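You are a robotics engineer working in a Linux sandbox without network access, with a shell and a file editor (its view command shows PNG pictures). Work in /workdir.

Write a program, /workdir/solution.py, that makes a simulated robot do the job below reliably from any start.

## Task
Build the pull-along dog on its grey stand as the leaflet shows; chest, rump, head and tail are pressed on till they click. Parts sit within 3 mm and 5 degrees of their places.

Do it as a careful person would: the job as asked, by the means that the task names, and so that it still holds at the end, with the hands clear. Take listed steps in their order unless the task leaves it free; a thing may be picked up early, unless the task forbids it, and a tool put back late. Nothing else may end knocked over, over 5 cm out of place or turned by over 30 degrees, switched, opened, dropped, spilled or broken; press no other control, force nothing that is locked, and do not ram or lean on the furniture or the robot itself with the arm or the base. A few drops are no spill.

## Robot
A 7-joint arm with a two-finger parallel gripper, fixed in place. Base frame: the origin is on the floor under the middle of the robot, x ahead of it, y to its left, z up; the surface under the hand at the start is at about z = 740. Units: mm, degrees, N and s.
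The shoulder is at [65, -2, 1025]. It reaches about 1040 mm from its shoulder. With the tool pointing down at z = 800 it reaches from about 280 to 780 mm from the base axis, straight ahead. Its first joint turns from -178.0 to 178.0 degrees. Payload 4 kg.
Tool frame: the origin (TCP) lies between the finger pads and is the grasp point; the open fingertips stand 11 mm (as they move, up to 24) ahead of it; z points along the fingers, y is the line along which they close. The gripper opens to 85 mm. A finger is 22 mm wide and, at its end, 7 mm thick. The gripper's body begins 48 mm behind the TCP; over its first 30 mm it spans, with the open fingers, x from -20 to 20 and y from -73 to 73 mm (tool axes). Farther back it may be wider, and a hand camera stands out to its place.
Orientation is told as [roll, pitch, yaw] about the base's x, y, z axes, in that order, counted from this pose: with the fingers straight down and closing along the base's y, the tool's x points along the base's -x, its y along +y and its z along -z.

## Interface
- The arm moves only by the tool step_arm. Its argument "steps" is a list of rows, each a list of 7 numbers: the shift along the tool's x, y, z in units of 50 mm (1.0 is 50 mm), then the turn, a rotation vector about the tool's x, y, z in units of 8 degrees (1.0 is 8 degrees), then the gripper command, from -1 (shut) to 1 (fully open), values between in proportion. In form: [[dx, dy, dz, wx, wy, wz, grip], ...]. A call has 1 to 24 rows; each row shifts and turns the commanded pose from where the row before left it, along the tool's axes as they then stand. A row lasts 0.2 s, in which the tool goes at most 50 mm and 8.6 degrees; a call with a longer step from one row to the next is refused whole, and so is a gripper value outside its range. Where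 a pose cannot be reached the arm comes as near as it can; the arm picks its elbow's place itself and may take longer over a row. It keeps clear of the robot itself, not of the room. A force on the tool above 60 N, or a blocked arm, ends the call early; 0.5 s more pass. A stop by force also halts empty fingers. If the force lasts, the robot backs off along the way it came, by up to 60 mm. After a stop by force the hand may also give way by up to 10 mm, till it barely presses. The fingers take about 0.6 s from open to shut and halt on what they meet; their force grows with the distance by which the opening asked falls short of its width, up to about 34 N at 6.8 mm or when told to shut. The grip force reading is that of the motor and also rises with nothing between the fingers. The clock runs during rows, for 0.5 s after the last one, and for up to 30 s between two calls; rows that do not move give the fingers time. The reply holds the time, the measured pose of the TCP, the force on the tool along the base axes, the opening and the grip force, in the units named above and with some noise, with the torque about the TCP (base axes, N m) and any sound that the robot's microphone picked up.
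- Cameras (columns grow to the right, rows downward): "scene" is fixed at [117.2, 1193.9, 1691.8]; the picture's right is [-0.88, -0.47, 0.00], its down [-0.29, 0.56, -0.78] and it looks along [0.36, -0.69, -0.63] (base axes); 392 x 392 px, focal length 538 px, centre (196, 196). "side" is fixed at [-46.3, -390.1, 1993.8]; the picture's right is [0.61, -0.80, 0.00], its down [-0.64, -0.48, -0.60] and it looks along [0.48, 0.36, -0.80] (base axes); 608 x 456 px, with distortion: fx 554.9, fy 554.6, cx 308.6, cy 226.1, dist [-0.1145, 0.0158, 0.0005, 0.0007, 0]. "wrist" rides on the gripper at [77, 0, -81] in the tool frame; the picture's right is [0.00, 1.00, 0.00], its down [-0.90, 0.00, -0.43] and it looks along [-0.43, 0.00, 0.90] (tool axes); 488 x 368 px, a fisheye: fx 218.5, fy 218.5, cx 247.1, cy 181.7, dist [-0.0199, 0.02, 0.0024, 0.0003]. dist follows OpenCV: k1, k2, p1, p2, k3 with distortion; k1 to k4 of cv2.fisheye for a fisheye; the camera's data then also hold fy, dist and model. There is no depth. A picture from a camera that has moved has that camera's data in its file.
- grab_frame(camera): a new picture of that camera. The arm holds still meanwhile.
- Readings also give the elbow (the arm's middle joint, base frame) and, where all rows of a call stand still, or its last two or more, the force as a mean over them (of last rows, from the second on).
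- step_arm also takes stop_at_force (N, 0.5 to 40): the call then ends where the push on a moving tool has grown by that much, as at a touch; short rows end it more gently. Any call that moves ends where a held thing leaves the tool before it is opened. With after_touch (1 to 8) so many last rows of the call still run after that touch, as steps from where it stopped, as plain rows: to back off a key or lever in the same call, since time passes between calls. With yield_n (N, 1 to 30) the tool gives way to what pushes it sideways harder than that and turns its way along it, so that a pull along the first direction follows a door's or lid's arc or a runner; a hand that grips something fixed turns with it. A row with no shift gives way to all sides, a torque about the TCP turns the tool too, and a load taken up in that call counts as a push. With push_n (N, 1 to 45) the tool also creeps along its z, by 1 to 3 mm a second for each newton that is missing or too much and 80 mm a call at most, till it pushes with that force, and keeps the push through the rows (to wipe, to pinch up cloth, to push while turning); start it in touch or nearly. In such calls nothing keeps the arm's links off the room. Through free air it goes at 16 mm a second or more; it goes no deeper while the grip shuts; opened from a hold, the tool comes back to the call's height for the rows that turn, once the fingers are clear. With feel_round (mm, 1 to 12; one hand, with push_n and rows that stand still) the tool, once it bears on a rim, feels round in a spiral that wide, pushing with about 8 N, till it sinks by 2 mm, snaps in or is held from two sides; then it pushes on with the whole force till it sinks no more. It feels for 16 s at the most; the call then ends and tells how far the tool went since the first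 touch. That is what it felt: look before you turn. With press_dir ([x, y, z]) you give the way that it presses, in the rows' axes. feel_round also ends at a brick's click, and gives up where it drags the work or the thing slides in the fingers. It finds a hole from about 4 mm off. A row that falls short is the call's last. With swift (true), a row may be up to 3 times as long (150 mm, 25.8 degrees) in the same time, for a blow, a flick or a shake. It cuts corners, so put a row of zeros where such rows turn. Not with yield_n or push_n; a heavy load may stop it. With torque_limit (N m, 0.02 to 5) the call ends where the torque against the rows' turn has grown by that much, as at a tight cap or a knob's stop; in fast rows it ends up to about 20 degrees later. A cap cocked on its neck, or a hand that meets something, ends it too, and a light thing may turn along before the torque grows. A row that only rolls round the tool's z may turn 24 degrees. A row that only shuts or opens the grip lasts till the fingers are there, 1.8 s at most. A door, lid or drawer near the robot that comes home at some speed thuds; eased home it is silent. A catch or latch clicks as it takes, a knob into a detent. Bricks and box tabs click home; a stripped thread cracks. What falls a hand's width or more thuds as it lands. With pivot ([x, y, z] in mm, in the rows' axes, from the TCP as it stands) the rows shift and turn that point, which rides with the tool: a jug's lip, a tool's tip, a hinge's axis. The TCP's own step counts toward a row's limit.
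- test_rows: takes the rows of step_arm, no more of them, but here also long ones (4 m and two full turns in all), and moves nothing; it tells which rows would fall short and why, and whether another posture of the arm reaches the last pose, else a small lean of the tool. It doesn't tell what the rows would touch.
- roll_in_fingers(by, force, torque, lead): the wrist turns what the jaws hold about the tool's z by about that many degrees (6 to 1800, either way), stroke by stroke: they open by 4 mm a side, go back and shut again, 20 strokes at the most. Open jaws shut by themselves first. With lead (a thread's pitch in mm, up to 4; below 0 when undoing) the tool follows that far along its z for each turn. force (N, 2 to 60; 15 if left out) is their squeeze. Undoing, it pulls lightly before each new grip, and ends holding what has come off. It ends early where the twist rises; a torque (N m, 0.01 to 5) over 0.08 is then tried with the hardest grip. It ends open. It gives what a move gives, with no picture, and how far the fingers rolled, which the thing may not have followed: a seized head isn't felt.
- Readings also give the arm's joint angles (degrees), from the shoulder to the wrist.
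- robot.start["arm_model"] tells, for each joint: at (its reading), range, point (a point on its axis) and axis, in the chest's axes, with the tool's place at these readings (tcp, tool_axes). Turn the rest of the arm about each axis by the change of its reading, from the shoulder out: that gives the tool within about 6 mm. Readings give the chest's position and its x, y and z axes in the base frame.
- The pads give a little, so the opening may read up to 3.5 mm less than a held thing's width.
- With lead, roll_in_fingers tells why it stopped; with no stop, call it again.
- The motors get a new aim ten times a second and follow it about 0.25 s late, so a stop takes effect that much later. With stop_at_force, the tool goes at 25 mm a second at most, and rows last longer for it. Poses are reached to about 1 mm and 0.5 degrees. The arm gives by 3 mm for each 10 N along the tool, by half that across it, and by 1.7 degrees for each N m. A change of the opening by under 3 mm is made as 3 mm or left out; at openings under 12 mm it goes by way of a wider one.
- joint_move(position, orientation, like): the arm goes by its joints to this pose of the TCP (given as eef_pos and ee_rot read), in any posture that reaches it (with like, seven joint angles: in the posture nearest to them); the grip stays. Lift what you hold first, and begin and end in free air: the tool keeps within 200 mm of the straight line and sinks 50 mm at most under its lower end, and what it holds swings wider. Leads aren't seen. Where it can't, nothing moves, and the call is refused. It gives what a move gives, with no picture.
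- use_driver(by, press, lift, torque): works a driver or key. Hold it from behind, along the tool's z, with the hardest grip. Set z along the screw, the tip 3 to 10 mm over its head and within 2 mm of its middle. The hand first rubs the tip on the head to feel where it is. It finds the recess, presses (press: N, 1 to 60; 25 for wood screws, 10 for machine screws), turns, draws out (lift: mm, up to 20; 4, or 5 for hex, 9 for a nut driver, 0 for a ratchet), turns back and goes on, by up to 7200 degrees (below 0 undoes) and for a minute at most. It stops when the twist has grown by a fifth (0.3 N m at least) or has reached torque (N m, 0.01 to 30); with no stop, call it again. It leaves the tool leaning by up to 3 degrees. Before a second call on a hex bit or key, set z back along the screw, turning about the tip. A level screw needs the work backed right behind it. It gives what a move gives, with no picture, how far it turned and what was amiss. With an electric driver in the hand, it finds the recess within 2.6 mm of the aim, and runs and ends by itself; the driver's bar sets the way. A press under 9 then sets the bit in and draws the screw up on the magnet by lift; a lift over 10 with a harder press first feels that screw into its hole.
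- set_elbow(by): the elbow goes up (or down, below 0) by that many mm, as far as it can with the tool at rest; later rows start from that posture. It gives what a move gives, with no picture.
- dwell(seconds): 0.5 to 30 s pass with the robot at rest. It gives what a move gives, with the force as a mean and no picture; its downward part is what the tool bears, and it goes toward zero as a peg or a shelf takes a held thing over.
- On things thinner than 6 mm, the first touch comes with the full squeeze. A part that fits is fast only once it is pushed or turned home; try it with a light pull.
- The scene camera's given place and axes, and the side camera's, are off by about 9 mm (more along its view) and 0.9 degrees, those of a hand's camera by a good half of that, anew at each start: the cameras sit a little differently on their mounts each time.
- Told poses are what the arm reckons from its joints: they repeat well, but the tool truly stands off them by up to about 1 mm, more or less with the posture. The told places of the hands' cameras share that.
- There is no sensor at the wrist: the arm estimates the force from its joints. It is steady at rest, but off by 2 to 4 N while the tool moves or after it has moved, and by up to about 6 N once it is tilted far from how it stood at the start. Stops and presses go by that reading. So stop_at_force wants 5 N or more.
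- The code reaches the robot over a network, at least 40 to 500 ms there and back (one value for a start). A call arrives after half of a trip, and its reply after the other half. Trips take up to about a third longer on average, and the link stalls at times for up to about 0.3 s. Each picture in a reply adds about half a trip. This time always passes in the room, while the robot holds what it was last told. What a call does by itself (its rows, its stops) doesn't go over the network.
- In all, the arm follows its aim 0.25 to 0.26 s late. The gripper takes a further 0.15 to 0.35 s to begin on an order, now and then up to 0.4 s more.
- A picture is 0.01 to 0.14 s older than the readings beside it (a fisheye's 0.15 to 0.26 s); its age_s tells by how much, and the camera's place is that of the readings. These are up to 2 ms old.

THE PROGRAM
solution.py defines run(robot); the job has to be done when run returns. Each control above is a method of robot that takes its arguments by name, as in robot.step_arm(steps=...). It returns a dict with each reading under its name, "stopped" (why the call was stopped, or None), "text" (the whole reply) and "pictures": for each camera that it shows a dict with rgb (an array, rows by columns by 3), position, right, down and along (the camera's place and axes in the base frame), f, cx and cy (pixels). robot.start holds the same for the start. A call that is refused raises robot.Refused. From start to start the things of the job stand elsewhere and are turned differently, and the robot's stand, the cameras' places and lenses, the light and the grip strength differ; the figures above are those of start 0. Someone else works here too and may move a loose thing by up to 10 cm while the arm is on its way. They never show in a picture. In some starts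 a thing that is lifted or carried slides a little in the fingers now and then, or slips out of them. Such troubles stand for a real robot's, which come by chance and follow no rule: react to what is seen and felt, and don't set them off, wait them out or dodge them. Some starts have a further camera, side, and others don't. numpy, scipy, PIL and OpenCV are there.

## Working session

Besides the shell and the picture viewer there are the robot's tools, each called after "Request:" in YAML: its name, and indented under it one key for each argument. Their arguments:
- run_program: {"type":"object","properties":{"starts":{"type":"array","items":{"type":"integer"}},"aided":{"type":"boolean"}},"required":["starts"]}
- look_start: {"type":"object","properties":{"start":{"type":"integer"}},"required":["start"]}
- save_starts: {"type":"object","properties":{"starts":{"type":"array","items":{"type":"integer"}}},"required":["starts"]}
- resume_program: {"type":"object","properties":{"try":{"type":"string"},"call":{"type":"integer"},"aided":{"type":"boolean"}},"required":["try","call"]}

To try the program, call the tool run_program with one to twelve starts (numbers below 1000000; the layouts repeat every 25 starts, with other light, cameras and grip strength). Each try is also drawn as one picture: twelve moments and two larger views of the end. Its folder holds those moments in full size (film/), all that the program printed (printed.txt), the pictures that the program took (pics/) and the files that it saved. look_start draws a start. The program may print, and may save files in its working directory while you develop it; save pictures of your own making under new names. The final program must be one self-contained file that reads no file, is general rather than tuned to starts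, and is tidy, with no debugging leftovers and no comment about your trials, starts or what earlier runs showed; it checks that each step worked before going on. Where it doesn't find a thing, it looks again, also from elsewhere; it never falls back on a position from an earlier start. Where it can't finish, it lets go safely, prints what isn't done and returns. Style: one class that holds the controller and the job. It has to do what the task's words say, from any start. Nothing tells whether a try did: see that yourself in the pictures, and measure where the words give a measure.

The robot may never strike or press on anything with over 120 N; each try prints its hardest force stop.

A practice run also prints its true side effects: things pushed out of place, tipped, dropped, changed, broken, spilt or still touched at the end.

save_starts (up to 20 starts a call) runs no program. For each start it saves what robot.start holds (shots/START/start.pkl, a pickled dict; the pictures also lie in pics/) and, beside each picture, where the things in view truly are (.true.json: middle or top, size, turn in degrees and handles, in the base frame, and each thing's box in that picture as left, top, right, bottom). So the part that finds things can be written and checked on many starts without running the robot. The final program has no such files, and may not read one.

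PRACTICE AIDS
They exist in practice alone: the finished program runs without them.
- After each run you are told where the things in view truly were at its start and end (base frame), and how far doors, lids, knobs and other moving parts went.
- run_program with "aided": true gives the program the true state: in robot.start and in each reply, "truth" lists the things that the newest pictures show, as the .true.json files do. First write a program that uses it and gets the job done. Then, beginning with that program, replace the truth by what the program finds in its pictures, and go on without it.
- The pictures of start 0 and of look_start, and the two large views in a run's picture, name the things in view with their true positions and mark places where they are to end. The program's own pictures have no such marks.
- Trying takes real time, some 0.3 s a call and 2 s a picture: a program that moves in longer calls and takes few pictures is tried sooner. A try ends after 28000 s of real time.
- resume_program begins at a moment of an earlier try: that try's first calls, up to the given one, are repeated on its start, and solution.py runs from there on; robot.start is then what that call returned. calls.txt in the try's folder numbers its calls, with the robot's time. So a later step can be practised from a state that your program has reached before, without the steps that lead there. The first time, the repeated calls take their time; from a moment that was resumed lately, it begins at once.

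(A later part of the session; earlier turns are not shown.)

```bash
cd /workdir && cat src/a_head.py src/b_parts.py src/d_motion.py
```

```text
"""Builds the pull-along dog on its stand.

Every part has a model made of convex solids. The wrist camera finds the parts by matching these
models to its pictures, a planner chooses grasps (and regrasps on the table, where a part lies the
wrong way or far out), and each part is measured again in the fingers before it is put in place.
Units are mm, degrees and N; a pose is a 4 x 4 matrix, in the base frame unless told otherwise.
"""
import itertools
from collections import Counter
from functools import lru_cache
from types import SimpleNamespace

import cv2
import numpy as np
from scipy.ndimage import maximum_filter1d
from scipy.spatial import ConvexHull, cKDTree
from scipy.spatial.transform import Rotation

TABLE_Z = 740.0
X, Y, Z = np.eye(3)
DOWN = np.diag([-1.0, 1.0, -1.0])  # the tool's axes at roll = pitch = yaw = 0


# ---------------------------------------------------------------- poses

def pose(place=(0, 0, 0), turn=(0, 0, 0)):
    """The pose at a place, turned by a rotation vector in degrees or by a matrix."""
    T = np.eye(4)
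    turn = np.asarray(turn, float)
    T[:3, :3] = turn if turn.ndim == 2 else Rotation.from_rotvec(turn, degrees=True).as_matrix()
    T[:3, 3] = place
    return T


def inverse(T):
    return pose(-T[:3, :3].T @ T[:3, 3], T[:3, :3].T)


def apply(T, points):
    return np.asarray(points, float) @ T[:3, :3].T + T[:3, 3]


def shifted(T, by):
    return pose(by) @ T


def turn_of(R):
    """The rotation vector of a matrix or pose, in degrees."""
    return Rotation.from_matrix(R[:3, :3]).as_rotvec(degrees=True)


def unit(v):
    v = np.asarray(v, float)
    return v / (np.linalg.norm(v, axis=-1, keepdims=True) + 1e-12)


def angle(a, b):
    return np.degrees(np.arccos(np.clip(np.sum(unit(a) * unit(b), axis=-1), -1, 1)))


def heading(degrees):
    return np.array([np.cos(np.radians(degrees)), np.sin(np.radians(degrees)), 0.0])


def bearing(v):
    return float(np.degrees(np.arctan2(v[1], v[0])))


def swing(a, b):
    """The least turn that takes direction a to direction b, as a pose."""
    axis = np.cross(unit(a), unit(b))
    if np.linalg.norm(axis) < 1e-6:
        axis = np.cross(a, Y if abs(unit(a)[1]) < 0.9 else X)
    return pose(turn=unit(axis) * angle(a, b))


def between(a, b, share):
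    return shifted(a, share * (b - a)[:3, 3]) @ pose(turn=share * turn_of(inverse(a) @ b))


def upright_tool(place, yaw):
    return pose(place, yaw * Z) @ pose(turn=DOWN)


# ---------------------------------------------------------------- parts and steps

def part_facts(rests, steady, grips, topples=(), spins=None, low=False, slender=False, play=(0.4, 0.5),
               pitch=15.0, entry=12.0, swerve=(0, 0, 0), press_at=None):
    """What is known of a kind of part.

    rests: the axes that can point up when it lies about; it may be put down with the first `steady` of them.
    grips: (centre, closing direction, depths of the fingertips beyond the centre, cost).
    topples: (axis that points up when it is let go, axis that points up once it has tipped over).
    spins: the axis that it is round about, and its middle if the two ends are alike.
    low: it lies so low that a tilted hand has to take it with a corner of the pads.
    slender: it cannot be measured in the fingers where the camera sees it end on.
    play: how far it may sit off the middle between the pads, and how far turned against them.
    pitch: the step between the hand's tilts that are tried for each grip.
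    entry: how far it sinks after it first meets its host; swerve: how far aside it has to come down.
    press_at: for a part that clicks, where a fingertip can press it home.
    """
    alike = [np.eye(4)]
    if spins is not None:
        axis, middle = spins
        alike = [pose(turn=a * axis) for a in range(0, 360, 30)]
        if middle is not None:
            alike += [S @ pose(2 * np.asarray(middle, float), 180 * X) for S in alike]
    return SimpleNamespace(rests=unit(rests), placings=unit([(up, up) for up in rests[:steady]] + list(topples)),
                           grips=grips, alike=np.array(alike), asides=(0, -6.5, 6.5) if low else (0,),
                           slender=slender, play=np.array([2.5, play[0], 1, play[1], 3, play[1]]),
                           pitch=pitch, entry=entry, swerve=np.array(swerve), press_at=press_at)


def askance(centres, across, up, depth):
    """Grips that are turned against a part's faces, for where the arm cannot reach it squarely."""
    return [(centre, apply(pose(turn=a * up), across), (depth,), ASKANCE) for centre in centres for a in (-30, 30)]


ASKANCE = 14
ROUND_Z = [heading(a) for a in range(0, 180, 30)]
PARTS = {
    "chassis": part_facts(
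        [Z, Y, -Y, (0, 0.6, -0.8), (0, -0.6, -0.8), -Z], 3,
        [((x, 0, 9), Y, (6.5, 2, -2), cost) for x, cost in ((-29, 0), (29, 0), (0, 2), (-45, 2), (45, 2))]
        + [((x, 0, 25), X, (3, -2), 10) for x in (33, -17)] + [((8, 12 * s, 9), Z, (6, 2), 6) for s in BOTH],
        topples=[((0, 0.72 * s, 0.69), Z) for s in BOTH] + [((0, 0.98 * s, -0.17), s * Y) for s in BOTH], entry=10),
    "wheels": part_facts(
        [Z, Y], 2,
        [((0, 0, 0), Y, (12,), 0)] + [((0, y, 0), d[[0, 2, 1]], (8,), 8 + abs(y) / 5) for y in (0, -29, 29) for d in ROUND_Z],
        spins=(Y, (0, 0, 0)), entry=9),
    "chest": part_facts(
        [Z, Y, -Y, X, -X, (0.4, 0, -0.92), (-0.86, 0, -0.51)], 5,
        [((x, 0, 28), Y, (8, 2), abs(x - 8) / 8) for x in (8, -20)] + [((x, 0, 22), Z, (10, 2), 3) for x in (-10, -28)]
        + [((20, 0, z), d, (7, 2), 2) for z in (57, 62) for d in (X, Y)]
        + askance([(-30, 10 * s, 22) for s in BOTH], Z, Y, 6) + askance([(-15, 0, 30)], Y, Z, 6), press_at=(-10, 0, 44)),
    "rump": part_facts(
        [Z, Y, -Y, -X, -Z, X], 5,
        [((x, 0, z), d, (8, 2), abs(x) / 8 + 3 * d[2]) for x in (0, -22, 22) for z, d in ((28, Y), (22, Z))]
        + askance([(10, 8 * s, 22) for s in BOTH], Z, Y, 6) + askance([(4, 0, 30)], Y, Z, 6), press_at=(2, 0, 44)),
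    "collar": part_facts(
        [Z, X], 1, [((0, 0, 5), d, (3.5, 1), 0) for d in ROUND_Z], spins=(Z, (0, 0, 5)), low=True, entry=26),
    "head": part_facts(
        [Z, Y, -Y, X, -Z], 5,
        [((0, 0, z), d, (10, 3), 3 * d[2]) for z, d in ((21, Y), (28, Y), (21, Z))]
        + [((0, 0, 34), heading(40 * s), (5, 2), 12) for s in BOTH], entry=16, press_at=(3, 0, 42)),
    "ear": part_facts(
        [(0.3 * s, 0.847, 0.438) for s in BOTH] + [-Y, -Z] + [(0.99 * s, 0, -0.13) for s in BOTH] + [(0, 0.883, 0.469)], 6,
        [((0, 2, 4), X, (3, 1.5), 0), ((0, 8, 3), X, (5, 1.5), 4), ((0, 13, -8), X, (5,), 5), ((0, 13, -25), X, (4, 1), 3),
         ((0, 5, 3), Y, (2.5,), 7), ((0, 5.2, -14.2), unit((0, -0.44, 0.9)), (3.5, 1), 7), ((0, 12, -14.2), Z, (2, 0), 9)],
        topples=[(up, (0.3, 0.847, 0.438)) for up in ((0, 0.26, 0.97), (0, 0.883, 0.469), (0, 0.97, 0.26))],
        low=True, slender=True, play=(1, 5), pitch=7.5, swerve=(0, 5, 0)),
    "tail": part_facts(
        [(1, 0, 0.045)], 1, [((0, 0, 46.5), d, (8, 4), 0) for d in ROUND_Z], topples=[((0.7, 0, 0.7), (1, 0, 0.045))],
        spins=(Z, None), low=True, slender=True, play=(0.4, 1.5), press_at=(0, 0, 54)),
}

# The leaflet's steps: the part, what it goes on, and where.
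STEPS = [
    ("chassis", "stand", pose((0, 0, 30))),
    ("wheels", "chassis", pose((60, 0, 12))),
    ("wheels", "chassis", pose((-60, 0, 12))),
    ("chest", "chassis", pose((48, 0, 18))),
    ("rump", "chassis", pose((-48, 0, 18))),
    ("collar", "chest", pose((20, 0, 44))),
    ("head", "chest", pose((20, 0, 54))),
    ("ear", "head", pose((-4, 10.5, 42))),
    ("ear", "head", pose((-4, -10.5, 42), 180 * Z)),
    ("tail", "rump", pose((-18, 0, 44))),
]
COUNTS = Counter(["stand", "leaflet", "block"] + [kind for kind, _, _ in STEPS])
MAIN_COLOUR = {kind: max(model, key=lambda s: ConvexHull(s.corners).volume).colour for kind, model in MODELS.items()}
LEAST_PATCH = {GREY: 3000, PAPER: 8000, ORANGE: 500, RED: 120, BLUE: 120, WOOD: 1200, BROWN: 100}  # in square mm
LEAST_AGREED = {kind: 0.35 if colour in (BROWN, RED, BLUE) else 0.6 for kind, colour in MAIN_COLOUR.items()}
ALL_WAYS = np.array([np.sqrt(1 - z * z) * heading(137.5 * i) + z * Z for i, z in enumerate(np.linspace(-0.99, 0.99, 70))])


def same_pose(a, b, shift, turn):
    """Whether two things are of a kind and lie alike, within a shift and a turn."""
    if a.kind != b.kind or np.linalg.norm(middle_of(a) - middle_of(b)) > shift:
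        return False
    alike = PARTS[a.kind].alike if a.kind in PARTS else [np.eye(4), pose(turn=180 * Z)]
    return min(np.linalg.norm(turn_of(inverse(a.pose) @ b.pose @ S)) for S in alike) < turn


@lru_cache(maxsize=None)
def grasps_of(kind):
    """All grasps of a part: the tool's poses in the part's frame, the widths and the costs."""
    model = MODELS[kind]
    points = np.vstack([np.r_[s.corners, s.edges[:, 0]] for s in model])
    tools, widths, costs = [], [], []
    for centre, across, depths, cost in PARTS[kind].grips:
        first = unit(np.cross(across, np.cross(Z, across))) if abs(across[2]) < 0.99 else X
        for a, depth, aside in itertools.product(np.arange(0, 360, PARTS[kind].pitch), depths, PARTS[kind].asides):
            along = apply(pose(turn=a * across), first)
            axes = np.c_[np.cross(across, along), across, along]
            x, y, z = ((points - centre) @ axes - (aside, 0, depth)).T
            pinched = y[(np.abs(x) < 11) & (z < 0) & (z > -37)]
            if len(pinched) < 4:
                continue
            width, off = np.ptp(pinched), (pinched.max() + pinched.min()) / 2
            if width > 75 or abs(off) > (8 if cost == ASKANCE else 1):
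                continue
            tool = pose(centre, axes) @ pose((aside, off, depth - tip_ahead(width)))
            if space_between(hand_model(round(width) + (10 if cost == ASKANCE else 6)) + WRIST, tool, model, np.eye(4)) > 1.5:
                for T in (tool, tool @ pose(turn=180 * Z)):
                    end_on = max(34 - angle(apply(T, CAMERA_PLACE) - centre, Z), 0) * PARTS[kind].slender
                    tools.append(T), widths.append(width)
                    costs.append(cost + end_on + (depths[0] - depth + abs(aside)) / 2)
    return np.array(tools), np.array(widths), np.array(costs)


# ---------------------------------------------------------------- the arm

SHOULDER = np.array([60.0, 0.0, 1024.8])
UPPER_ARM, FOREARM, HAND = 420.8, 314.3, 309.5
CAMERA_PLACE, CAMERA_AXIS = np.array([77.0, 0.0, -81.0]), np.array([-0.43, 0.0, 0.9])


def postures(tools):
    """For each tool pose the easiest joint angles, and the strain in them (inf if out of reach)."""
    def dot(a, b):
        return (a * b).sum(-1)

    tx, ty, tz, place = np.moveaxis(tools[:, :3], -1, 0)
    wrist = place - HAND * tz - SHOULDER
    span, out = np.linalg.norm(wrist, axis=1), unit(wrist)
    lift = np.arccos(np.clip((UPPER_ARM ** 2 + span ** 2 - FOREARM ** 2) / (2 * UPPER_ARM * span), -1, 1))[:, None]
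    side = unit(np.cross(Z, out))
    best, least = np.zeros((len(tools), 7)), np.full(len(tools), np.inf)
    for swivel in np.radians([0, 20, -20, 40, -40]):
        upper = np.cos(lift) * out + np.sin(lift) * (np.cos(swivel) * np.cross(out, side) + np.sin(swivel) * side)
        fore = unit(wrist - UPPER_ARM * upper)
        y2, y4 = unit(np.cross(Z, upper)), unit(np.cross(upper, fore))
        q = np.degrees([np.arctan2(upper[:, 1], upper[:, 0]), np.arccos(np.clip(upper[:, 2], -1, 1)),
                        -np.arctan2(dot(fore, y2), dot(fore, np.cross(y2, upper))), np.radians(angle(upper, fore)),
                        -np.arctan2(dot(tz, y4), dot(tz, np.cross(y4, fore))), np.radians(angle(fore, tz)),
                        np.arctan2(dot(fore, ty), dot(fore, tx))]).T
        over = np.abs(q[:, 4]) > 100
        q[over] = (q[over] * (1, 1, 1, 1, 1, -1, 1) + (0, 0, 0, 0, 180, 0, 180) + 180) % 360 - 180
        j4, j6, j7 = np.abs(q[:, [3, 5, 6]].T)
        strain = 6 * swivel ** 2 + (np.maximum(j7 - 130, 0) / 14) ** 2 + (np.maximum(j6 - 95, 0) / 8) ** 2
        strain += (np.maximum(25 - j6, 0) / 9) ** 2 + 10 * over + (np.maximum(np.abs(j4 - 80) - 40, 0) / 9) ** 2
        strain[(j4 < 14) | (j4 > 138) | (j6 > 112) | (j7 > 166)] = np.inf
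        best[strain < least] = q[strain < least]
        least = np.minimum(strain, least)
    return best, least


def within_reach(tool):
    """The pose, drawn in or out so that the elbow is neither stretched nor folded."""
    wrist = tool[:3, 3] - HAND * tool[:3, 2] - SHOULDER
    out = np.hypot(*wrist[:2])
    limits = np.sqrt(np.maximum(np.array([300.0, 712.0]) ** 2 - wrist[2] ** 2, 0))
    return shifted(tool, unit(wrist * (1, 1, 0)) * (np.clip(out, *limits) - out))


def tool_at(joints):
    """The tool's pose at these joint angles, to about a centimetre."""
    T = pose(SHOULDER)
    for q, axis, length in zip(joints, (Z, Y, -Z, Y, -Z, Y, -Z), (0, UPPER_ARM, 0, FOREARM, 0, HAND, 0)):
        T = T @ pose(turn=q * axis) @ pose(length * Z)
    return T @ pose(turn=180 * Z)


# ---------------------------------------------------------------- the robot at work

OPEN = 85.0
REGRASP = 12.0  # the cost of putting a part down and taking it anew
BACK_OFF = 55.0  # how far behind a grasp the hand stops to look
LYING = np.array([8, 8, 0.4, 0.3, 0.3, 8.0])  # how far off a pose may be: three shifts, three turns
FREE = np.array([6, 6, 6, 8, 8, 8.0])
SETTLED = np.array([1.5, 1.5, 0.4, 0.2, 0.2, 0.8])
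MOUNT = np.array([5, 5, 8, 0.5, 0.5, 0.5])


class DogBuilder:
    """Controls the arm and builds the dog. A step that goes amiss raises RuntimeError and is tried anew."""

    def __init__(self, robot):
        self.robot = robot
        self.mount = np.eye(4)  # where the wrist camera truly sits, in the frame that is told for it
        self.items = []
        self.load = None
        self.grip = 1.0
        self.clicked = False
        self.setbacks = 0
        self.chance = np.random.default_rng(0)
        self.read(robot.start)

    def find(self, kind):
        return next((item for item in self.items if item.kind == kind), None)

    def forget(self, *gone):
        self.items = [item for item in self.items if item not in gone]

    # ------------------------------------------------------------ moving

    def read(self, reply):
        turn = Rotation.from_euler("xyz", reply["ee_rot"], degrees=True).as_matrix()
        self.tool = pose(reply["eef_pos"], turn @ DOWN)
        self.joints = np.array(reply["joint angles"], float)
        self.gap = reply["finger_gap"]
        self.force = np.array(reply["force"], float)
        self.stopped = reply.get("stopped")
        if self.load is not None and "left the tool" in (self.stopped or ""):
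            lost, self.load = self.load, None
            self.forget(lost)
            raise RuntimeError(f"the {lost.kind} slipped out of the fingers")
        self.clicked |= any(sound in reply.get("text", "").partition("heard:")[2].split("\n")[0] for sound in ("snap", "click"))

    def follow(self, waypoints, stride=40.0, **options):
        """Goes through the waypoints in straight rows, till a call is stopped."""
        path = []
        for a, b in zip([self.tool] + waypoints, waypoints):
            count = int(max(np.linalg.norm((b - a)[:3, 3]) / stride, np.linalg.norm(turn_of(inverse(a) @ b)) / 7)) + 1
            path += [between(a, b, (i + 1) / count) for i in range(count)]
        for first in range(0, len(path), 22):
            part = path[first:first + 22]
            steps = [inverse(a) @ b for a, b in zip([self.tool] + part, part)]
            rows = [np.r_[T[:3, 3] / 50, turn_of(T) / 8] for T in steps]
            pieces = int(max(np.linalg.norm(rows[0][:3]), np.linalg.norm(rows[0][3:])) / 0.98) + 1
            if pieces > 3:
                raise RuntimeError("the arm fell short of its path")
            self.send([rows[0] / pieces] * pieces + rows[1:], **options)
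            if self.stopped:
                break

    def send(self, rows, **options):
        steps = [[float(v) for v in row] + [self.grip] for row in rows]
        self.read(self.robot.step_arm(steps=steps, **options))

    def move(self, *waypoints, stride=40.0):
        """A move through free air."""
        self.follow(list(waypoints), stride)
        if self.stopped:
            raise RuntimeError(f"a move was stopped: {self.stopped}")
        self.check_load()

    def set_gap(self, gap):
        self.grip = float(np.clip(2 * gap / OPEN - 1, -1, 1))
        self.send([np.zeros(6)] * 3)

    def check_load(self):
        if self.load is not None and self.gap < self.load.width - 5:
            raise RuntimeError(f"the {self.load.kind} slipped out of the fingers")

    def space_at(self, tool, gap, ignore=(), load=None):
        """How far the hand at this pose, and what it holds, is from everything else."""
        hand = hand_model(round(gap))
        bodies = [(hand[:4], tool, 4), (hand[4:] + WRIST, tool, -3)] + ([(load.model, tool @ load.pose, 4)] if load else [])
        space = 25.0
        for model, T, leeway in bodies:
            points = apply(T, probes_of(model))
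            space = min(space, points[:, 2].min() - TABLE_Z + leeway)
            for item in self.items:
                if space > 0 and not item.held and item not in ignore:
                    reach = np.linalg.norm(np.ptp(corners_of(item.model), axis=0)) / 2 + 25
                    if ((points - middle_of(item)) ** 2).sum(1).min() < reach ** 2:
                        space = min(space, space_between(item.model, item.pose, model, T))
        return space

    def route(self, target, joints, margin):
        """A way to the target that keeps the margin and turns as the joints allow. What is held stays low."""
        def space(tool):
            return self.space_at(tool, max(self.gap, 1), load=self.load)

        def at_height(tool, z):
            return within_reach(shifted(tool, (z - tool[2, 3]) * Z))

        def least_height(tool, z):
            if self.load is not None:
                z = max(z, TABLE_Z + 55 + tool[2, 3] - apply(tool @ self.load.pose, corners_of(self.load.model))[:, 2].min())
            while z < 1200 and (room := space(at_height(tool, z))) < margin:
                z += max(margin - room, 12)
            return z

        shares = np.linspace(0, 1, int(np.abs(joints - self.joints).max() / 4) + 4)
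        swept = [tool_at(self.joints + f * (joints - self.joints)) for f in shares]
        start, end = self.tool[:3, 3] - swept[0][:3, 3], target[:3, 3] - swept[-1][:3, 3]
        swept = [shifted(T, start + f * (end - start)) for T, f in zip(swept, shares)]
        floors = np.full(len(shares), max(self.tool[2, 3], target[2, 3]) if self.load is None else TABLE_Z)
        floors[[0, -1]] = np.maximum(floors[[0, -1]], (self.tool[2, 3], target[2, 3]))
        leaving, arriving = min(space(self.tool) - 2, margin), min(space(target) - 2, margin)
        routes = []
        for pull in (0, 70, 140):
            path = [shifted(T, -pull * np.sin(np.pi * f) ** 0.5 * unit(T[:3, 3] * (1, 1, 0))) for T, f in zip(swept, shares)]
            heights = maximum_filter1d([least_height(T, z) for T, z in zip(path, floors)], 3)
            way = np.cumsum(np.r_[0, np.linalg.norm(np.diff(np.array(path)[:, :2, 3], axis=0), axis=1) + 8])
            heights = (heights - 1.5 * np.abs(way - way[:, None])).max(1)
            path = [at_height(T, z) for T, z in zip(path, heights)]
            ends = [(space(between(a, b, f)) - wanted) * margin / max(wanted, 4) for f in (0.25, 0.5, 0.75)
                    for a, b, wanted in ((self.tool, path[0], leaving), (path[-1], target, arriving))]
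            spare = min(ends + [0.0 if np.isfinite(postures(np.array(path))[1]).all() else -6.0])
            if spare > 4 - margin and heights.max() < 1200:
                routes.append((heights.max() + pull - 30 * spare, path))
            if spare == 0 and heights.max() < max(floors.max(), 930) + 70:
                break
        if not routes:
            raise RuntimeError("there is no free way")
        return min(routes, key=lambda route: route[0])[1]

    def travel(self, target):
        """Takes the hand, and what it holds, over everything in between to the target."""
        joints, strain = (a[0] for a in postures(target[None]))
        if np.isinf(strain):
            raise RuntimeError("a place is out of reach")
        if self.load is None and abs(self.joints[2]) > 28:
            self.straighten()
        self.move(*self.route(target, joints, 18), stride=40 if self.load is None else 24)
        for _ in range(3):
            self.move(target)
            off = inverse(self.tool) @ target
            if np.linalg.norm(off[:3, 3]) < 4 and np.linalg.norm(turn_of(off)) < 2.5:
                return
            self.note("off", off[:3, 3], turn_of(off), self.joints)
        raise RuntimeError("the arm fell short of its aim")

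    def straighten(self):
        """Brings the elbow back up, high over the table."""
        side = np.clip(bearing(self.tool[:3, 3]), -45, 45)
        self.move(shifted(self.tool, max(1010 - self.tool[2, 3], 0) * Z))
        home = upright_tool(520 * heading(side) + 1040 * Z, side + (90 if self.joints[6] < 0 else -90))
        angles = Rotation.from_matrix(home[:3, :3] @ DOWN).as_euler("xyz", degrees=True)
        self.read(self.robot.joint_move(position=home[:3, 3].tolist(), orientation=angles.tolist(),
                                        like=postures(home[None])[0][0].tolist()))

    def look(self):
        self.read(self.robot.dwell(seconds=0.5))
        return self.make_view(self.robot.grab_frame(camera="wrist")["pictures"]["wrist"], self.tool, self.gap)
```

```bash
cd /workdir && cat src/f_find.py src/g_plan.py
```

```text
    # ------------------------------------------------------------ finding things

    def blobs(self, views, colour, least):
        """Patches of a colour that nothing known accounts for: (view, ray), the largest first."""
        found = []
        for view in views:
            camera = self.camera(view)
            patch = (view.shares[colour] * view.lit)[::2, ::2] > 0.5
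            rays = view.rays[patch] @ camera[:3, :3].T
            met = self.trace(view, rays, self.items + [view.hand])[1]
            patch[patch] = ~np.isin(met, (colour, PAPER, BLACK, SHADE)) & self.on_table(camera[:3, 3], rays)
            patch = cv2.morphologyEx(patch.astype(np.uint8), cv2.MORPH_OPEN, np.ones((2, 2)))
            count, labels = cv2.connectedComponents(patch)
            for label in range(1, count):
                rays = view.rays[labels == label] @ camera[:3, :3].T
                ray = unit(rays.mean(0))
                cell = 2 * (TABLE_Z + 20 - camera[2, 3]) / ray[2] / view.lens["f"]
                if len(rays) * cell ** 2 > least and self.shows(view, camera[:3, 3] + ray * cell * view.lens["f"] / 2):
                    found.append((len(rays), view, ray))
        return [(view, ray) for _, view, ray in sorted(found, key=lambda blob: -blob[0])]

    def window(self, view, centre, half, count):
        """A square of rays round a place, with how much better each colour explains them than the known things do."""
        camera = self.camera(view)
        origin, toward = camera[:3, 3], unit(centre - camera[:3, 3])
        right = unit(np.cross(camera[:3, 1], toward))
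        grid = np.linspace(-half, half, count)
        rays = unit(centre - origin + grid[:, None] * right + grid[:, None, None] * np.cross(toward, right))
        pixels = to_pixels(view.lens, rays @ camera[:3, :3])
        rays = rays.reshape(-1, 3)
        shares = np.array([sample(s, pixels).ravel() for s in view.shares])
        shares[PAPER] = 1 - shares[TABLE]
        shares[BLACK] = shares[SHADE]
        depth, met = self.trace(view, rays, self.items + [view.hand])
        gains = np.log((0.1 + shares) / (0.1 + shares[met, np.arange(len(met))]))
        gains *= (sample(view.lit, pixels).ravel() > 0.9) & self.on_table(origin, rays) & (met != BLACK)
        distance = np.linalg.norm(centre - origin)
        return SimpleNamespace(origin=origin, rays=rays, gains=gains, shares=shares, depth=depth, distance=distance,
                               pixels=(2 * half / count / distance * view.lens["f"]) ** 2)

    @staticmethod
    def worth(item, windows):
        """How much better the windows are explained with the thing there, and the share of it that shows its colour."""
        back = inverse(item.pose)
        gain, shown, agreed = 0.0, 8.0, 8.0
        for w in windows:
            far, colour = cast(apply(back, w.origin), w.rays @ back[:3, :3].T, item.model)
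            front = np.flatnonzero((far < w.depth) & w.gains.any(axis=0))
            gain += w.pixels * w.gains[colour[front], front].sum()
            shown += w.pixels * len(front)
            agreed += w.pixels * w.shares[colour[front], front].sum()
        return gain, agreed / shown

    def guesses(self, kind, view, ray, askew):
        """Things of this kind, in the ways it can lie, laid over the patch that the ray points at."""
        model, origin = MODELS[kind], self.camera(view)[:3, 3]
        corners = corners_of(model)
        middle, radius = (corners.min(0) + corners.max(0)) / 2, np.linalg.norm(np.ptp(corners, axis=0)) / 2
        centre = origin + ray * (TABLE_Z + 20 - origin[2]) / ray[2]
        if kind == "leaflet":
            offsets = box(range(-120, 121, 40), range(-200, 201, 40), [0])
            return [thing(kind, resting(model, Z, centre + by, yaw)) for by in offsets for yaw in range(-20, 21, 10)]
        count, margin = 64, 14
        w = self.window(view, centre, radius * count / (count - 2 * margin), count)
        gains = np.where(w.depth < w.distance, np.maximum(w.gains, 0), w.gains).reshape(-1, count, count).astype(np.float32)
        grid = w.rays.reshape(count, count, 3)
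        inner = grid[margin:-margin, margin:-margin]
        ups = ALL_WAYS if askew else PARTS[kind].rests if kind in PARTS else [Z]
        matches = []
        for up, yaw in itertools.product(ups, range(0, 360, 20 if askew else 15)):
            T = resting(model, up, centre, yaw)
            back = inverse(shifted(T, centre - apply(T, middle)))
            colours = cast(apply(back, origin), inner.reshape(-1, 3) @ back[:3, :3].T, model)[1].reshape(inner.shape[:2])
            score = sum(cv2.matchTemplate(gains[c], np.float32(colours == c), cv2.TM_CCORR)
                        for c in np.unique(colours) if c != TABLE)
            i, j = np.add(np.unravel_index(np.argmax(score), score.shape), count // 2 - margin)
            matches.append((score.max(), T, grid[i - 1, j - 1] + grid[i, j]))
        matches.sort(key=lambda match: -match[0])
        things = []
        for _, T, toward in matches[:60 if askew else 24]:
            for lift in (0, 7, 14, 21, 28, 35, 45) if askew else (0,):
                at = apply(T, middle)
                things.append(thing(kind, shifted(T, origin + toward * (at[2] + lift - origin[2]) / toward[2] - at)))
                things[-1].askew = askew
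        return things

    def identify(self, views, guesses, rivals=()):
        """Fits the likeliest guesses, and the rivals, to the views and gives the best, if it is good enough."""
        middles = np.array([middle_of(item) for item in guesses + list(rivals)])
        centre = np.median(middles, axis=0)
        size = max(np.linalg.norm(np.ptp(corners_of(item.model), axis=0)) for item in guesses + list(rivals))
        half = size / 2 + 15 + np.median(np.linalg.norm(middles - centre, axis=1))
        views = sorted([view for view in views if size > 400 or self.shows(view, centre)],
                       key=lambda view: np.linalg.norm(self.camera(view)[:3, 3] - centre))[:4]
        windows = [self.window(view, centre, half, 90) for view in views]
        chosen = list(rivals)
        for item in sorted(guesses, key=lambda item: -self.worth(item, windows)[0]):
            if len(chosen) < 8 and not any(same_pose(item, other, 12, 25) and angle(item.pose[2, :3], other.pose[2, :3]) < 14
                                           for other in chosen):
                chosen.append(item)
        best, most = None, 0.0
        for item in chosen:
            edges = self.fit(views, [([item], FREE if item.askew else LYING)], (4 + size / 30, 2 + size / 50, 2.5, 1.5))[0]
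            gain, agreed = self.worth(item, windows)
            space = min([space_between(item.model, item.pose, other.model, other.pose) for other in self.items
                         if not other.held and (item.kind, other.kind) != ("tail", "block")] + [25])
            score = gain * (2 + edges) * np.exp(min(space + 2, 0) / 10)
            if agreed > 0.42 and edges > 0.25 and score > most:
                best, most, item.edges, item.agreed = item, score, edges, agreed
        return best

    def shows(self, view, point, limit=1100):
        """Whether a point lies in the picture, clear of the fingers, and is neither far nor seen at a grazing angle."""
        camera = self.camera(view)
        pixel, toward = to_pixels(view.lens, apply(inverse(camera), point)), point - camera[:3, 3]
        return (toward @ toward < limit * max(camera[2, 3] - TABLE_Z, 60)
                and sample(view.lit, pixel[None, None])[0, 0] > 0.9
                and np.isinf(self.trace(view, unit(toward)[None], [view.hand])[0][0]))

    def missing(self):
        return [kind for kind, count in COUNTS.items() if sum(item.kind == kind for item in self.items) < count]

    def search(self, views, askew=False):
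        """Looks in the views for whatever is missing."""
        for colour in (GREY, PAPER, ORANGE, RED, BLUE, WOOD, BROWN):
            tried = []
            if colour == BROWN and "tail" in self.missing() and (block := self.find("block")):
                item = self.identify(views, [thing("tail", block.pose @ pose((50 * s, 0, 50))) for s in BOTH])
                self.items += [item] if item else []
            while kinds := [kind for kind in self.missing() if MAIN_COLOUR[kind] == colour]:
                fresh = [(view, ray) for view, ray in self.blobs(views, colour, LEAST_PATCH[colour])
                         if not any(view is seen and angle(ray, before) < 2 for seen, before in tried)]
                if not fresh or len(tried) > 10:
                    break
                tried.append(fresh[0])
                item = self.identify(views, [g for kind in kinds for g in self.guesses(kind, *fresh[0], askew)])
                if item is not None:
                    self.items.append(item)

    def loose(self, kind=None):
        return [item for item in self.items
                if item.kind in PARTS and kind in (None, item.kind) and not item.built and not item.held]

    def reidentify(self, views, part, askew=False):
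        """Finds a part anew where it was thought to be; it stays the same thing if it lies much as before."""
        self.forget(part)
        middle = middle_of(part)
        view = min(views, key=lambda view: np.linalg.norm(self.camera(view)[:3, 3] - middle))
        ray = unit(middle - self.camera(view)[:3, 3])
        guesses = self.guesses(part.kind, view, ray, False) + (self.guesses(part.kind, view, ray, True) if askew else [])
        found = self.identify(views, guesses, [part])
        if found is not None:
            found.views = views
            self.items.append(found)
        return found

    def inspect(self, part):
        """Looks at a part from all sides, allowing for any way that it may lie or lean."""
        views = self.look_round(middle_of(part), 170)
        return self.reidentify(views, part, askew=True) if views else part

    def presence(self, item, views):
        """How well a thing's colours show where it is thought to be: 1 or more if it seems to be there."""
        middle, known = middle_of(item), self.items
        near = [view for view in views if self.shows(view, middle, 700)]
        size = np.linalg.norm(np.ptp(corners_of(item.model), axis=0))
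        self.forget(item)
        agreed = self.worth(item, [self.window(view, middle, size / 2, 40) for view in near])[1]
        self.items = known
        return agreed / LEAST_AGREED[item.kind]

    def review(self, views, known=None):
        """Checks the loose things against new views. Tells whether any has turned up in a new place."""
        before = list(self.items)
        checked = [(item, self.presence(item, views)) for item in self.loose() + [self.find("block")]
                   if item not in (None, known)]
        self.forget(*[item for item, presence in checked if presence < 1])
        self.search(views)
        for item, presence in checked:
            if 0.4 < presence < 1 and item.kind in self.missing():
                self.items.append(item)
        return not all(any(same_pose(item, old, 8, 15) for old in before) for item in self.items)

    def survey(self, radius=600.0, side=90):
        """Looks over the whole table from above."""
        self.set_gap(OPEN)
        views = []
        for azimuth in sorted((38, 17, -4, -25, -46), reverse=self.tool[1, 3] > 0):
            self.travel(upright_tool(radius * heading(azimuth) + 1020 * Z, azimuth + side))
            views.append(self.look())
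        if self.find("stand") is None:
            self.fit(views, [], (20, 14, 8, 4, 2), mount=MOUNT * (1, 1, 1, 0.01, 0.01, 0.01))
        self.review(views)
        return views

    def explore(self):
        """Looks for what is missing from one side after another."""
        for radius, side in ((600, 90), (560, 270), (480, 180)):
            views, known = self.survey(radius, side), list(self.items)
            self.search(views, askew=True)
            for item in self.loose():
                if item not in known:
                    self.inspect(item)
            if not set(self.missing()) & set(PARTS):
                break

    def look_round(self, point, distance, yaws=(90, 180, 270)):
        """Close views of a point from several sides."""
        self.set_gap(OPEN)
        azimuth, views = bearing(point), []
        lean = pose(turn=np.clip((np.hypot(*point[:2]) - 640) / 6, 0, 45) * heading(azimuth - 90))
        for yaw in sorted(yaws, reverse=self.joints[6] > 0):
            for further, tilt in itertools.product((0, 60), (-15, 0, 20)):
                tool = lean @ upright_tool((0, 0, 0), azimuth + yaw) @ pose(turn=tilt * Y)
                tool = shifted(tool, point - apply(tool, CAMERA_PLACE + (distance + further) * CAMERA_AXIS))
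                if postures(tool[None])[1][0] < 8 and self.space_at(tool, OPEN) > 20:
                    self.travel(tool)
                    views.append(self.look())
                    break
        return views

    def calibrate(self, views):
        """Fits the stand, and the camera's seat on its mount, to views from all sides."""
        stand = self.find("stand")
        views = views + self.look_round(middle_of(stand), 220)
        if self.fit(views, [([stand], LYING * (1, 1, 0.3, 0.2, 0.2, 1))], (8, 5, 3, 2, 1.5, 1.5), mount=MOUNT)[0] < 0.5:
            self.forget(stand)
            raise RuntimeError("the stand was not seen well")
        if stand.pose[1, 0] < 0:
            stand.pose = stand.pose @ pose(turn=180 * Z)  # the dog faces the robot's left
        stand.built = True
        for item in self.items:
            if item is not stand:
                self.fit(views, [([item], LYING / 2)], (3, 2))
        return views[-3:]

    # ------------------------------------------------------------ choosing grasps

    def free_spots(self, part):
        """Two roomy places on the table, in easy reach and not far from the part."""
        stand = self.find("stand")
        here = middle_of(part) if not part.held else self.tool[:3, 3]
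        spots = np.array([r * heading(a) for r in range(400, 660, 25) for a in range(-56, 57, 3)])
        x, y, _ = (spots - stand.pose[:3, 3]).T
        from_edge = np.minimum(x + 375, 635 - np.abs(y + 15))
        room = np.full(len(spots), np.linalg.norm(np.ptp(corners_of(part.model), axis=0)) / 2 + 90)
        for item in self.items:
            if item is not part:
                apart = cKDTree(apply(item.pose, probes_of(item.model))[:, :2]).query(spots[:, :2])[0]
                room = np.minimum(room, apart - (35 if item is stand else 0))
        merit = room - 0.06 * np.linalg.norm((spots - here)[:, :2], axis=1) - 0.1 * np.abs(np.hypot(*spots.T[:2]) - 510)
        merit += np.interp(from_edge, (90, 110, 260), (-300, -30, 0))
        first = spots[np.argmax(merit)]
        return first, spots[np.argmax(merit - 99 * (np.linalg.norm(spots - first, axis=1) < 130))]

    def placings(self, part):
        """The poses in which a part can be let go on the table, and those in which it then comes to rest."""
        let_go = [(resting(part.model, up, spot, yaw), then) for spot in self.free_spots(part)
                  for up, then in PARTS[part.kind].placings for yaw in range(0, 360, 20)]
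        return [T for T, _ in let_go], [tipped(part.model, T, then) for T, then in let_go]

    @staticmethod
    def grasp_costs(poses, grasps, widths, costs, care=1):
        """What each grasp costs with the part at each pose; `care` weighs a poor grip and a tilted hand."""
        tools = np.reshape(poses, (-1, 1, 4, 4)) @ grasps
        x, y, z, height = np.moveaxis(tools[..., 2, :], -1, 0)
        tilt = np.degrees(np.arccos(np.clip(-z, -1, 1)))
        tips = height + z * tip_ahead(widths) - 9 * np.abs(x) - (widths / 2 + 11) * np.abs(y)
        likely = (tilt < 65) & (tips > TABLE_Z + 1.2)
        likely[likely] = (tools[likely, 2, :3] @ corners_of(WRIST).T).min(1) + height[likely] > TABLE_Z + 5
        total = np.full(tilt.shape, np.inf)
        total[likely] = postures(tools[likely])[1] + care * (tilt[likely] / 22) ** 2
        return total + care * costs

    def crowding(self, tool, width, part):
        """What it costs to take or leave a part with the hand there: inf where the hand has no room."""
        back, up = tool @ pose(-BACK_OFF * Z), shifted(tool, 40 * Z)
        space = 8.0
        for T, gap in ((tool, width), (tool, width + 8), (tool @ pose(-20 * Z), width + 8),
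                       (shifted(tool, 20 * Z), width), (up, width), (back, OPEN)):
            space = min(space, self.space_at(T, min(gap, OPEN), [part]) - (6 if T is back else 0))
            if space < 1:
                return np.inf
        return (8 - space) ** 2 / 8 + postures(np.array([back, up]))[1].max() / 2

    def plan(self, part, goals=None):
        """The next grasp for a part, on its way to one of the goals or else to a free spot; None if there is none.

        The cheapest chain of grasps and placings is checked for room, link by link, till one holds.
        """
        grasps, widths, _ = choice = grasps_of(part.kind)
        let_go, rests = self.placings(part)
        count = len(rests)
        poses = [rests + [part.pose], let_go + list(goals or [])]  # where it is taken, and where it is left
        taking = self.grasp_costs(poses[0], *choice) + 3 * self.setbacks * self.chance.random(len(grasps))
        leaving = self.grasp_costs(let_go, *choice)
        leaving += [[angle(a[2, :3], b[2, :3]) / 4] for a, b in zip(let_go, rests)]
        if goals:
            leaving = np.vstack([leaving, self.grasp_costs(goals, *choice, care=4)])
        costs, checked, known = (taking, leaving), set(), {}
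        for _ in range(1500):
            after = np.r_[np.full(count, np.inf if goals else 0.0), np.zeros(len(leaving) - count)]
            onward = (leaving + after[:, None]).min(0)
            for _ in range(4 if goals else 0):
                after[:count] = REGRASP + (taking[:count] + onward).min(1)
                onward = (leaving + after[:, None]).min(0)
            if np.isinf(taking[count] + onward).all():
                break
            chain, at = [], count
            while not chain or goals and at < count:
                grasp = np.argmin(taking[at] + onward)
                chain += [(0, at, grasp), (1, at := np.argmin(leaving[:, grasp] + after), grasp)]
            if checked.issuperset(chain):
                _, at, grasp = chain[1]
                return SimpleNamespace(grasp=grasps[grasp], width=widths[grasp], target=poses[1][at],
                                       rest=rests[at] if at < count else None, last=len(chain) == 2)
            for side, at, grasp in set(chain) - checked:
                tool = poses[side][at] @ grasps[grasp]
                key = (tool.round(1) + 0.0).tobytes()
                known[key] = known[key] if key in known else self.crowding(tool, widths[grasp], part)
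                costs[side][at, grasp] += known[key]
                checked.add((side, at, grasp))
        return None

    def goal_of(self, number):
        """Where the part of a step belongs, on the dog as far as it is built."""
        _, host, place = STEPS[number]
        built = next((item for item in self.items if item.kind == host and item.built), None)
        return (built.pose if built else self.goal_of([kind for kind, _, _ in STEPS].index(host))) @ place

    def in_the_way(self, number):
        """A loose part that lies where this or a later step goes, or that such a step would shut in."""
        kinds, known = [kind for kind, _, _ in STEPS], self.items
        for item in self.loose():
            toward = (middle_of(item) - self.goal_of(0)[:3, 3]) * (1, 1, 0)
            if np.linalg.norm(toward) > 220:
                continue
            own = max(n for n, kind in enumerate(kinds) if kind == item.kind)
            ghosts = [thing(kinds[n], self.goal_of(n)) for n in range(number, own)]
            if any(space_between(g.model, g.pose, item.model, item.pose) < 6 for g in ghosts):
                return item
            self.items = [other for other in known if other is item or other not in self.loose()]
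            self.items += [thing(g.kind, shifted(g.pose, 6 * unit(toward))) for g in ghosts]
            shut_in = ghosts and self.plan(item) is None
            self.items = known
            if shut_in:
                return item
        return None

    def blocker(self, part, goals):
        """The loose part that most likely keeps the hand from a part or from its goal."""
        def apart(item):
            return min(cKDTree(apply(T, probes_of(part.model))).query(apply(item.pose, probes_of(item.model)))[0].min()
                       for T in (part.pose, goals[0]))

        near = sorted([item for item in self.loose() if item is not part and apart(item) < 90], key=apart)
        for item in near:
            self.forget(item)
            step = self.plan(part, goals)
            self.items.append(item)
            if step is not None and self.plan(item) is not None:
                return item
        return next((item for item in near if self.plan(item) is not None), None)
```

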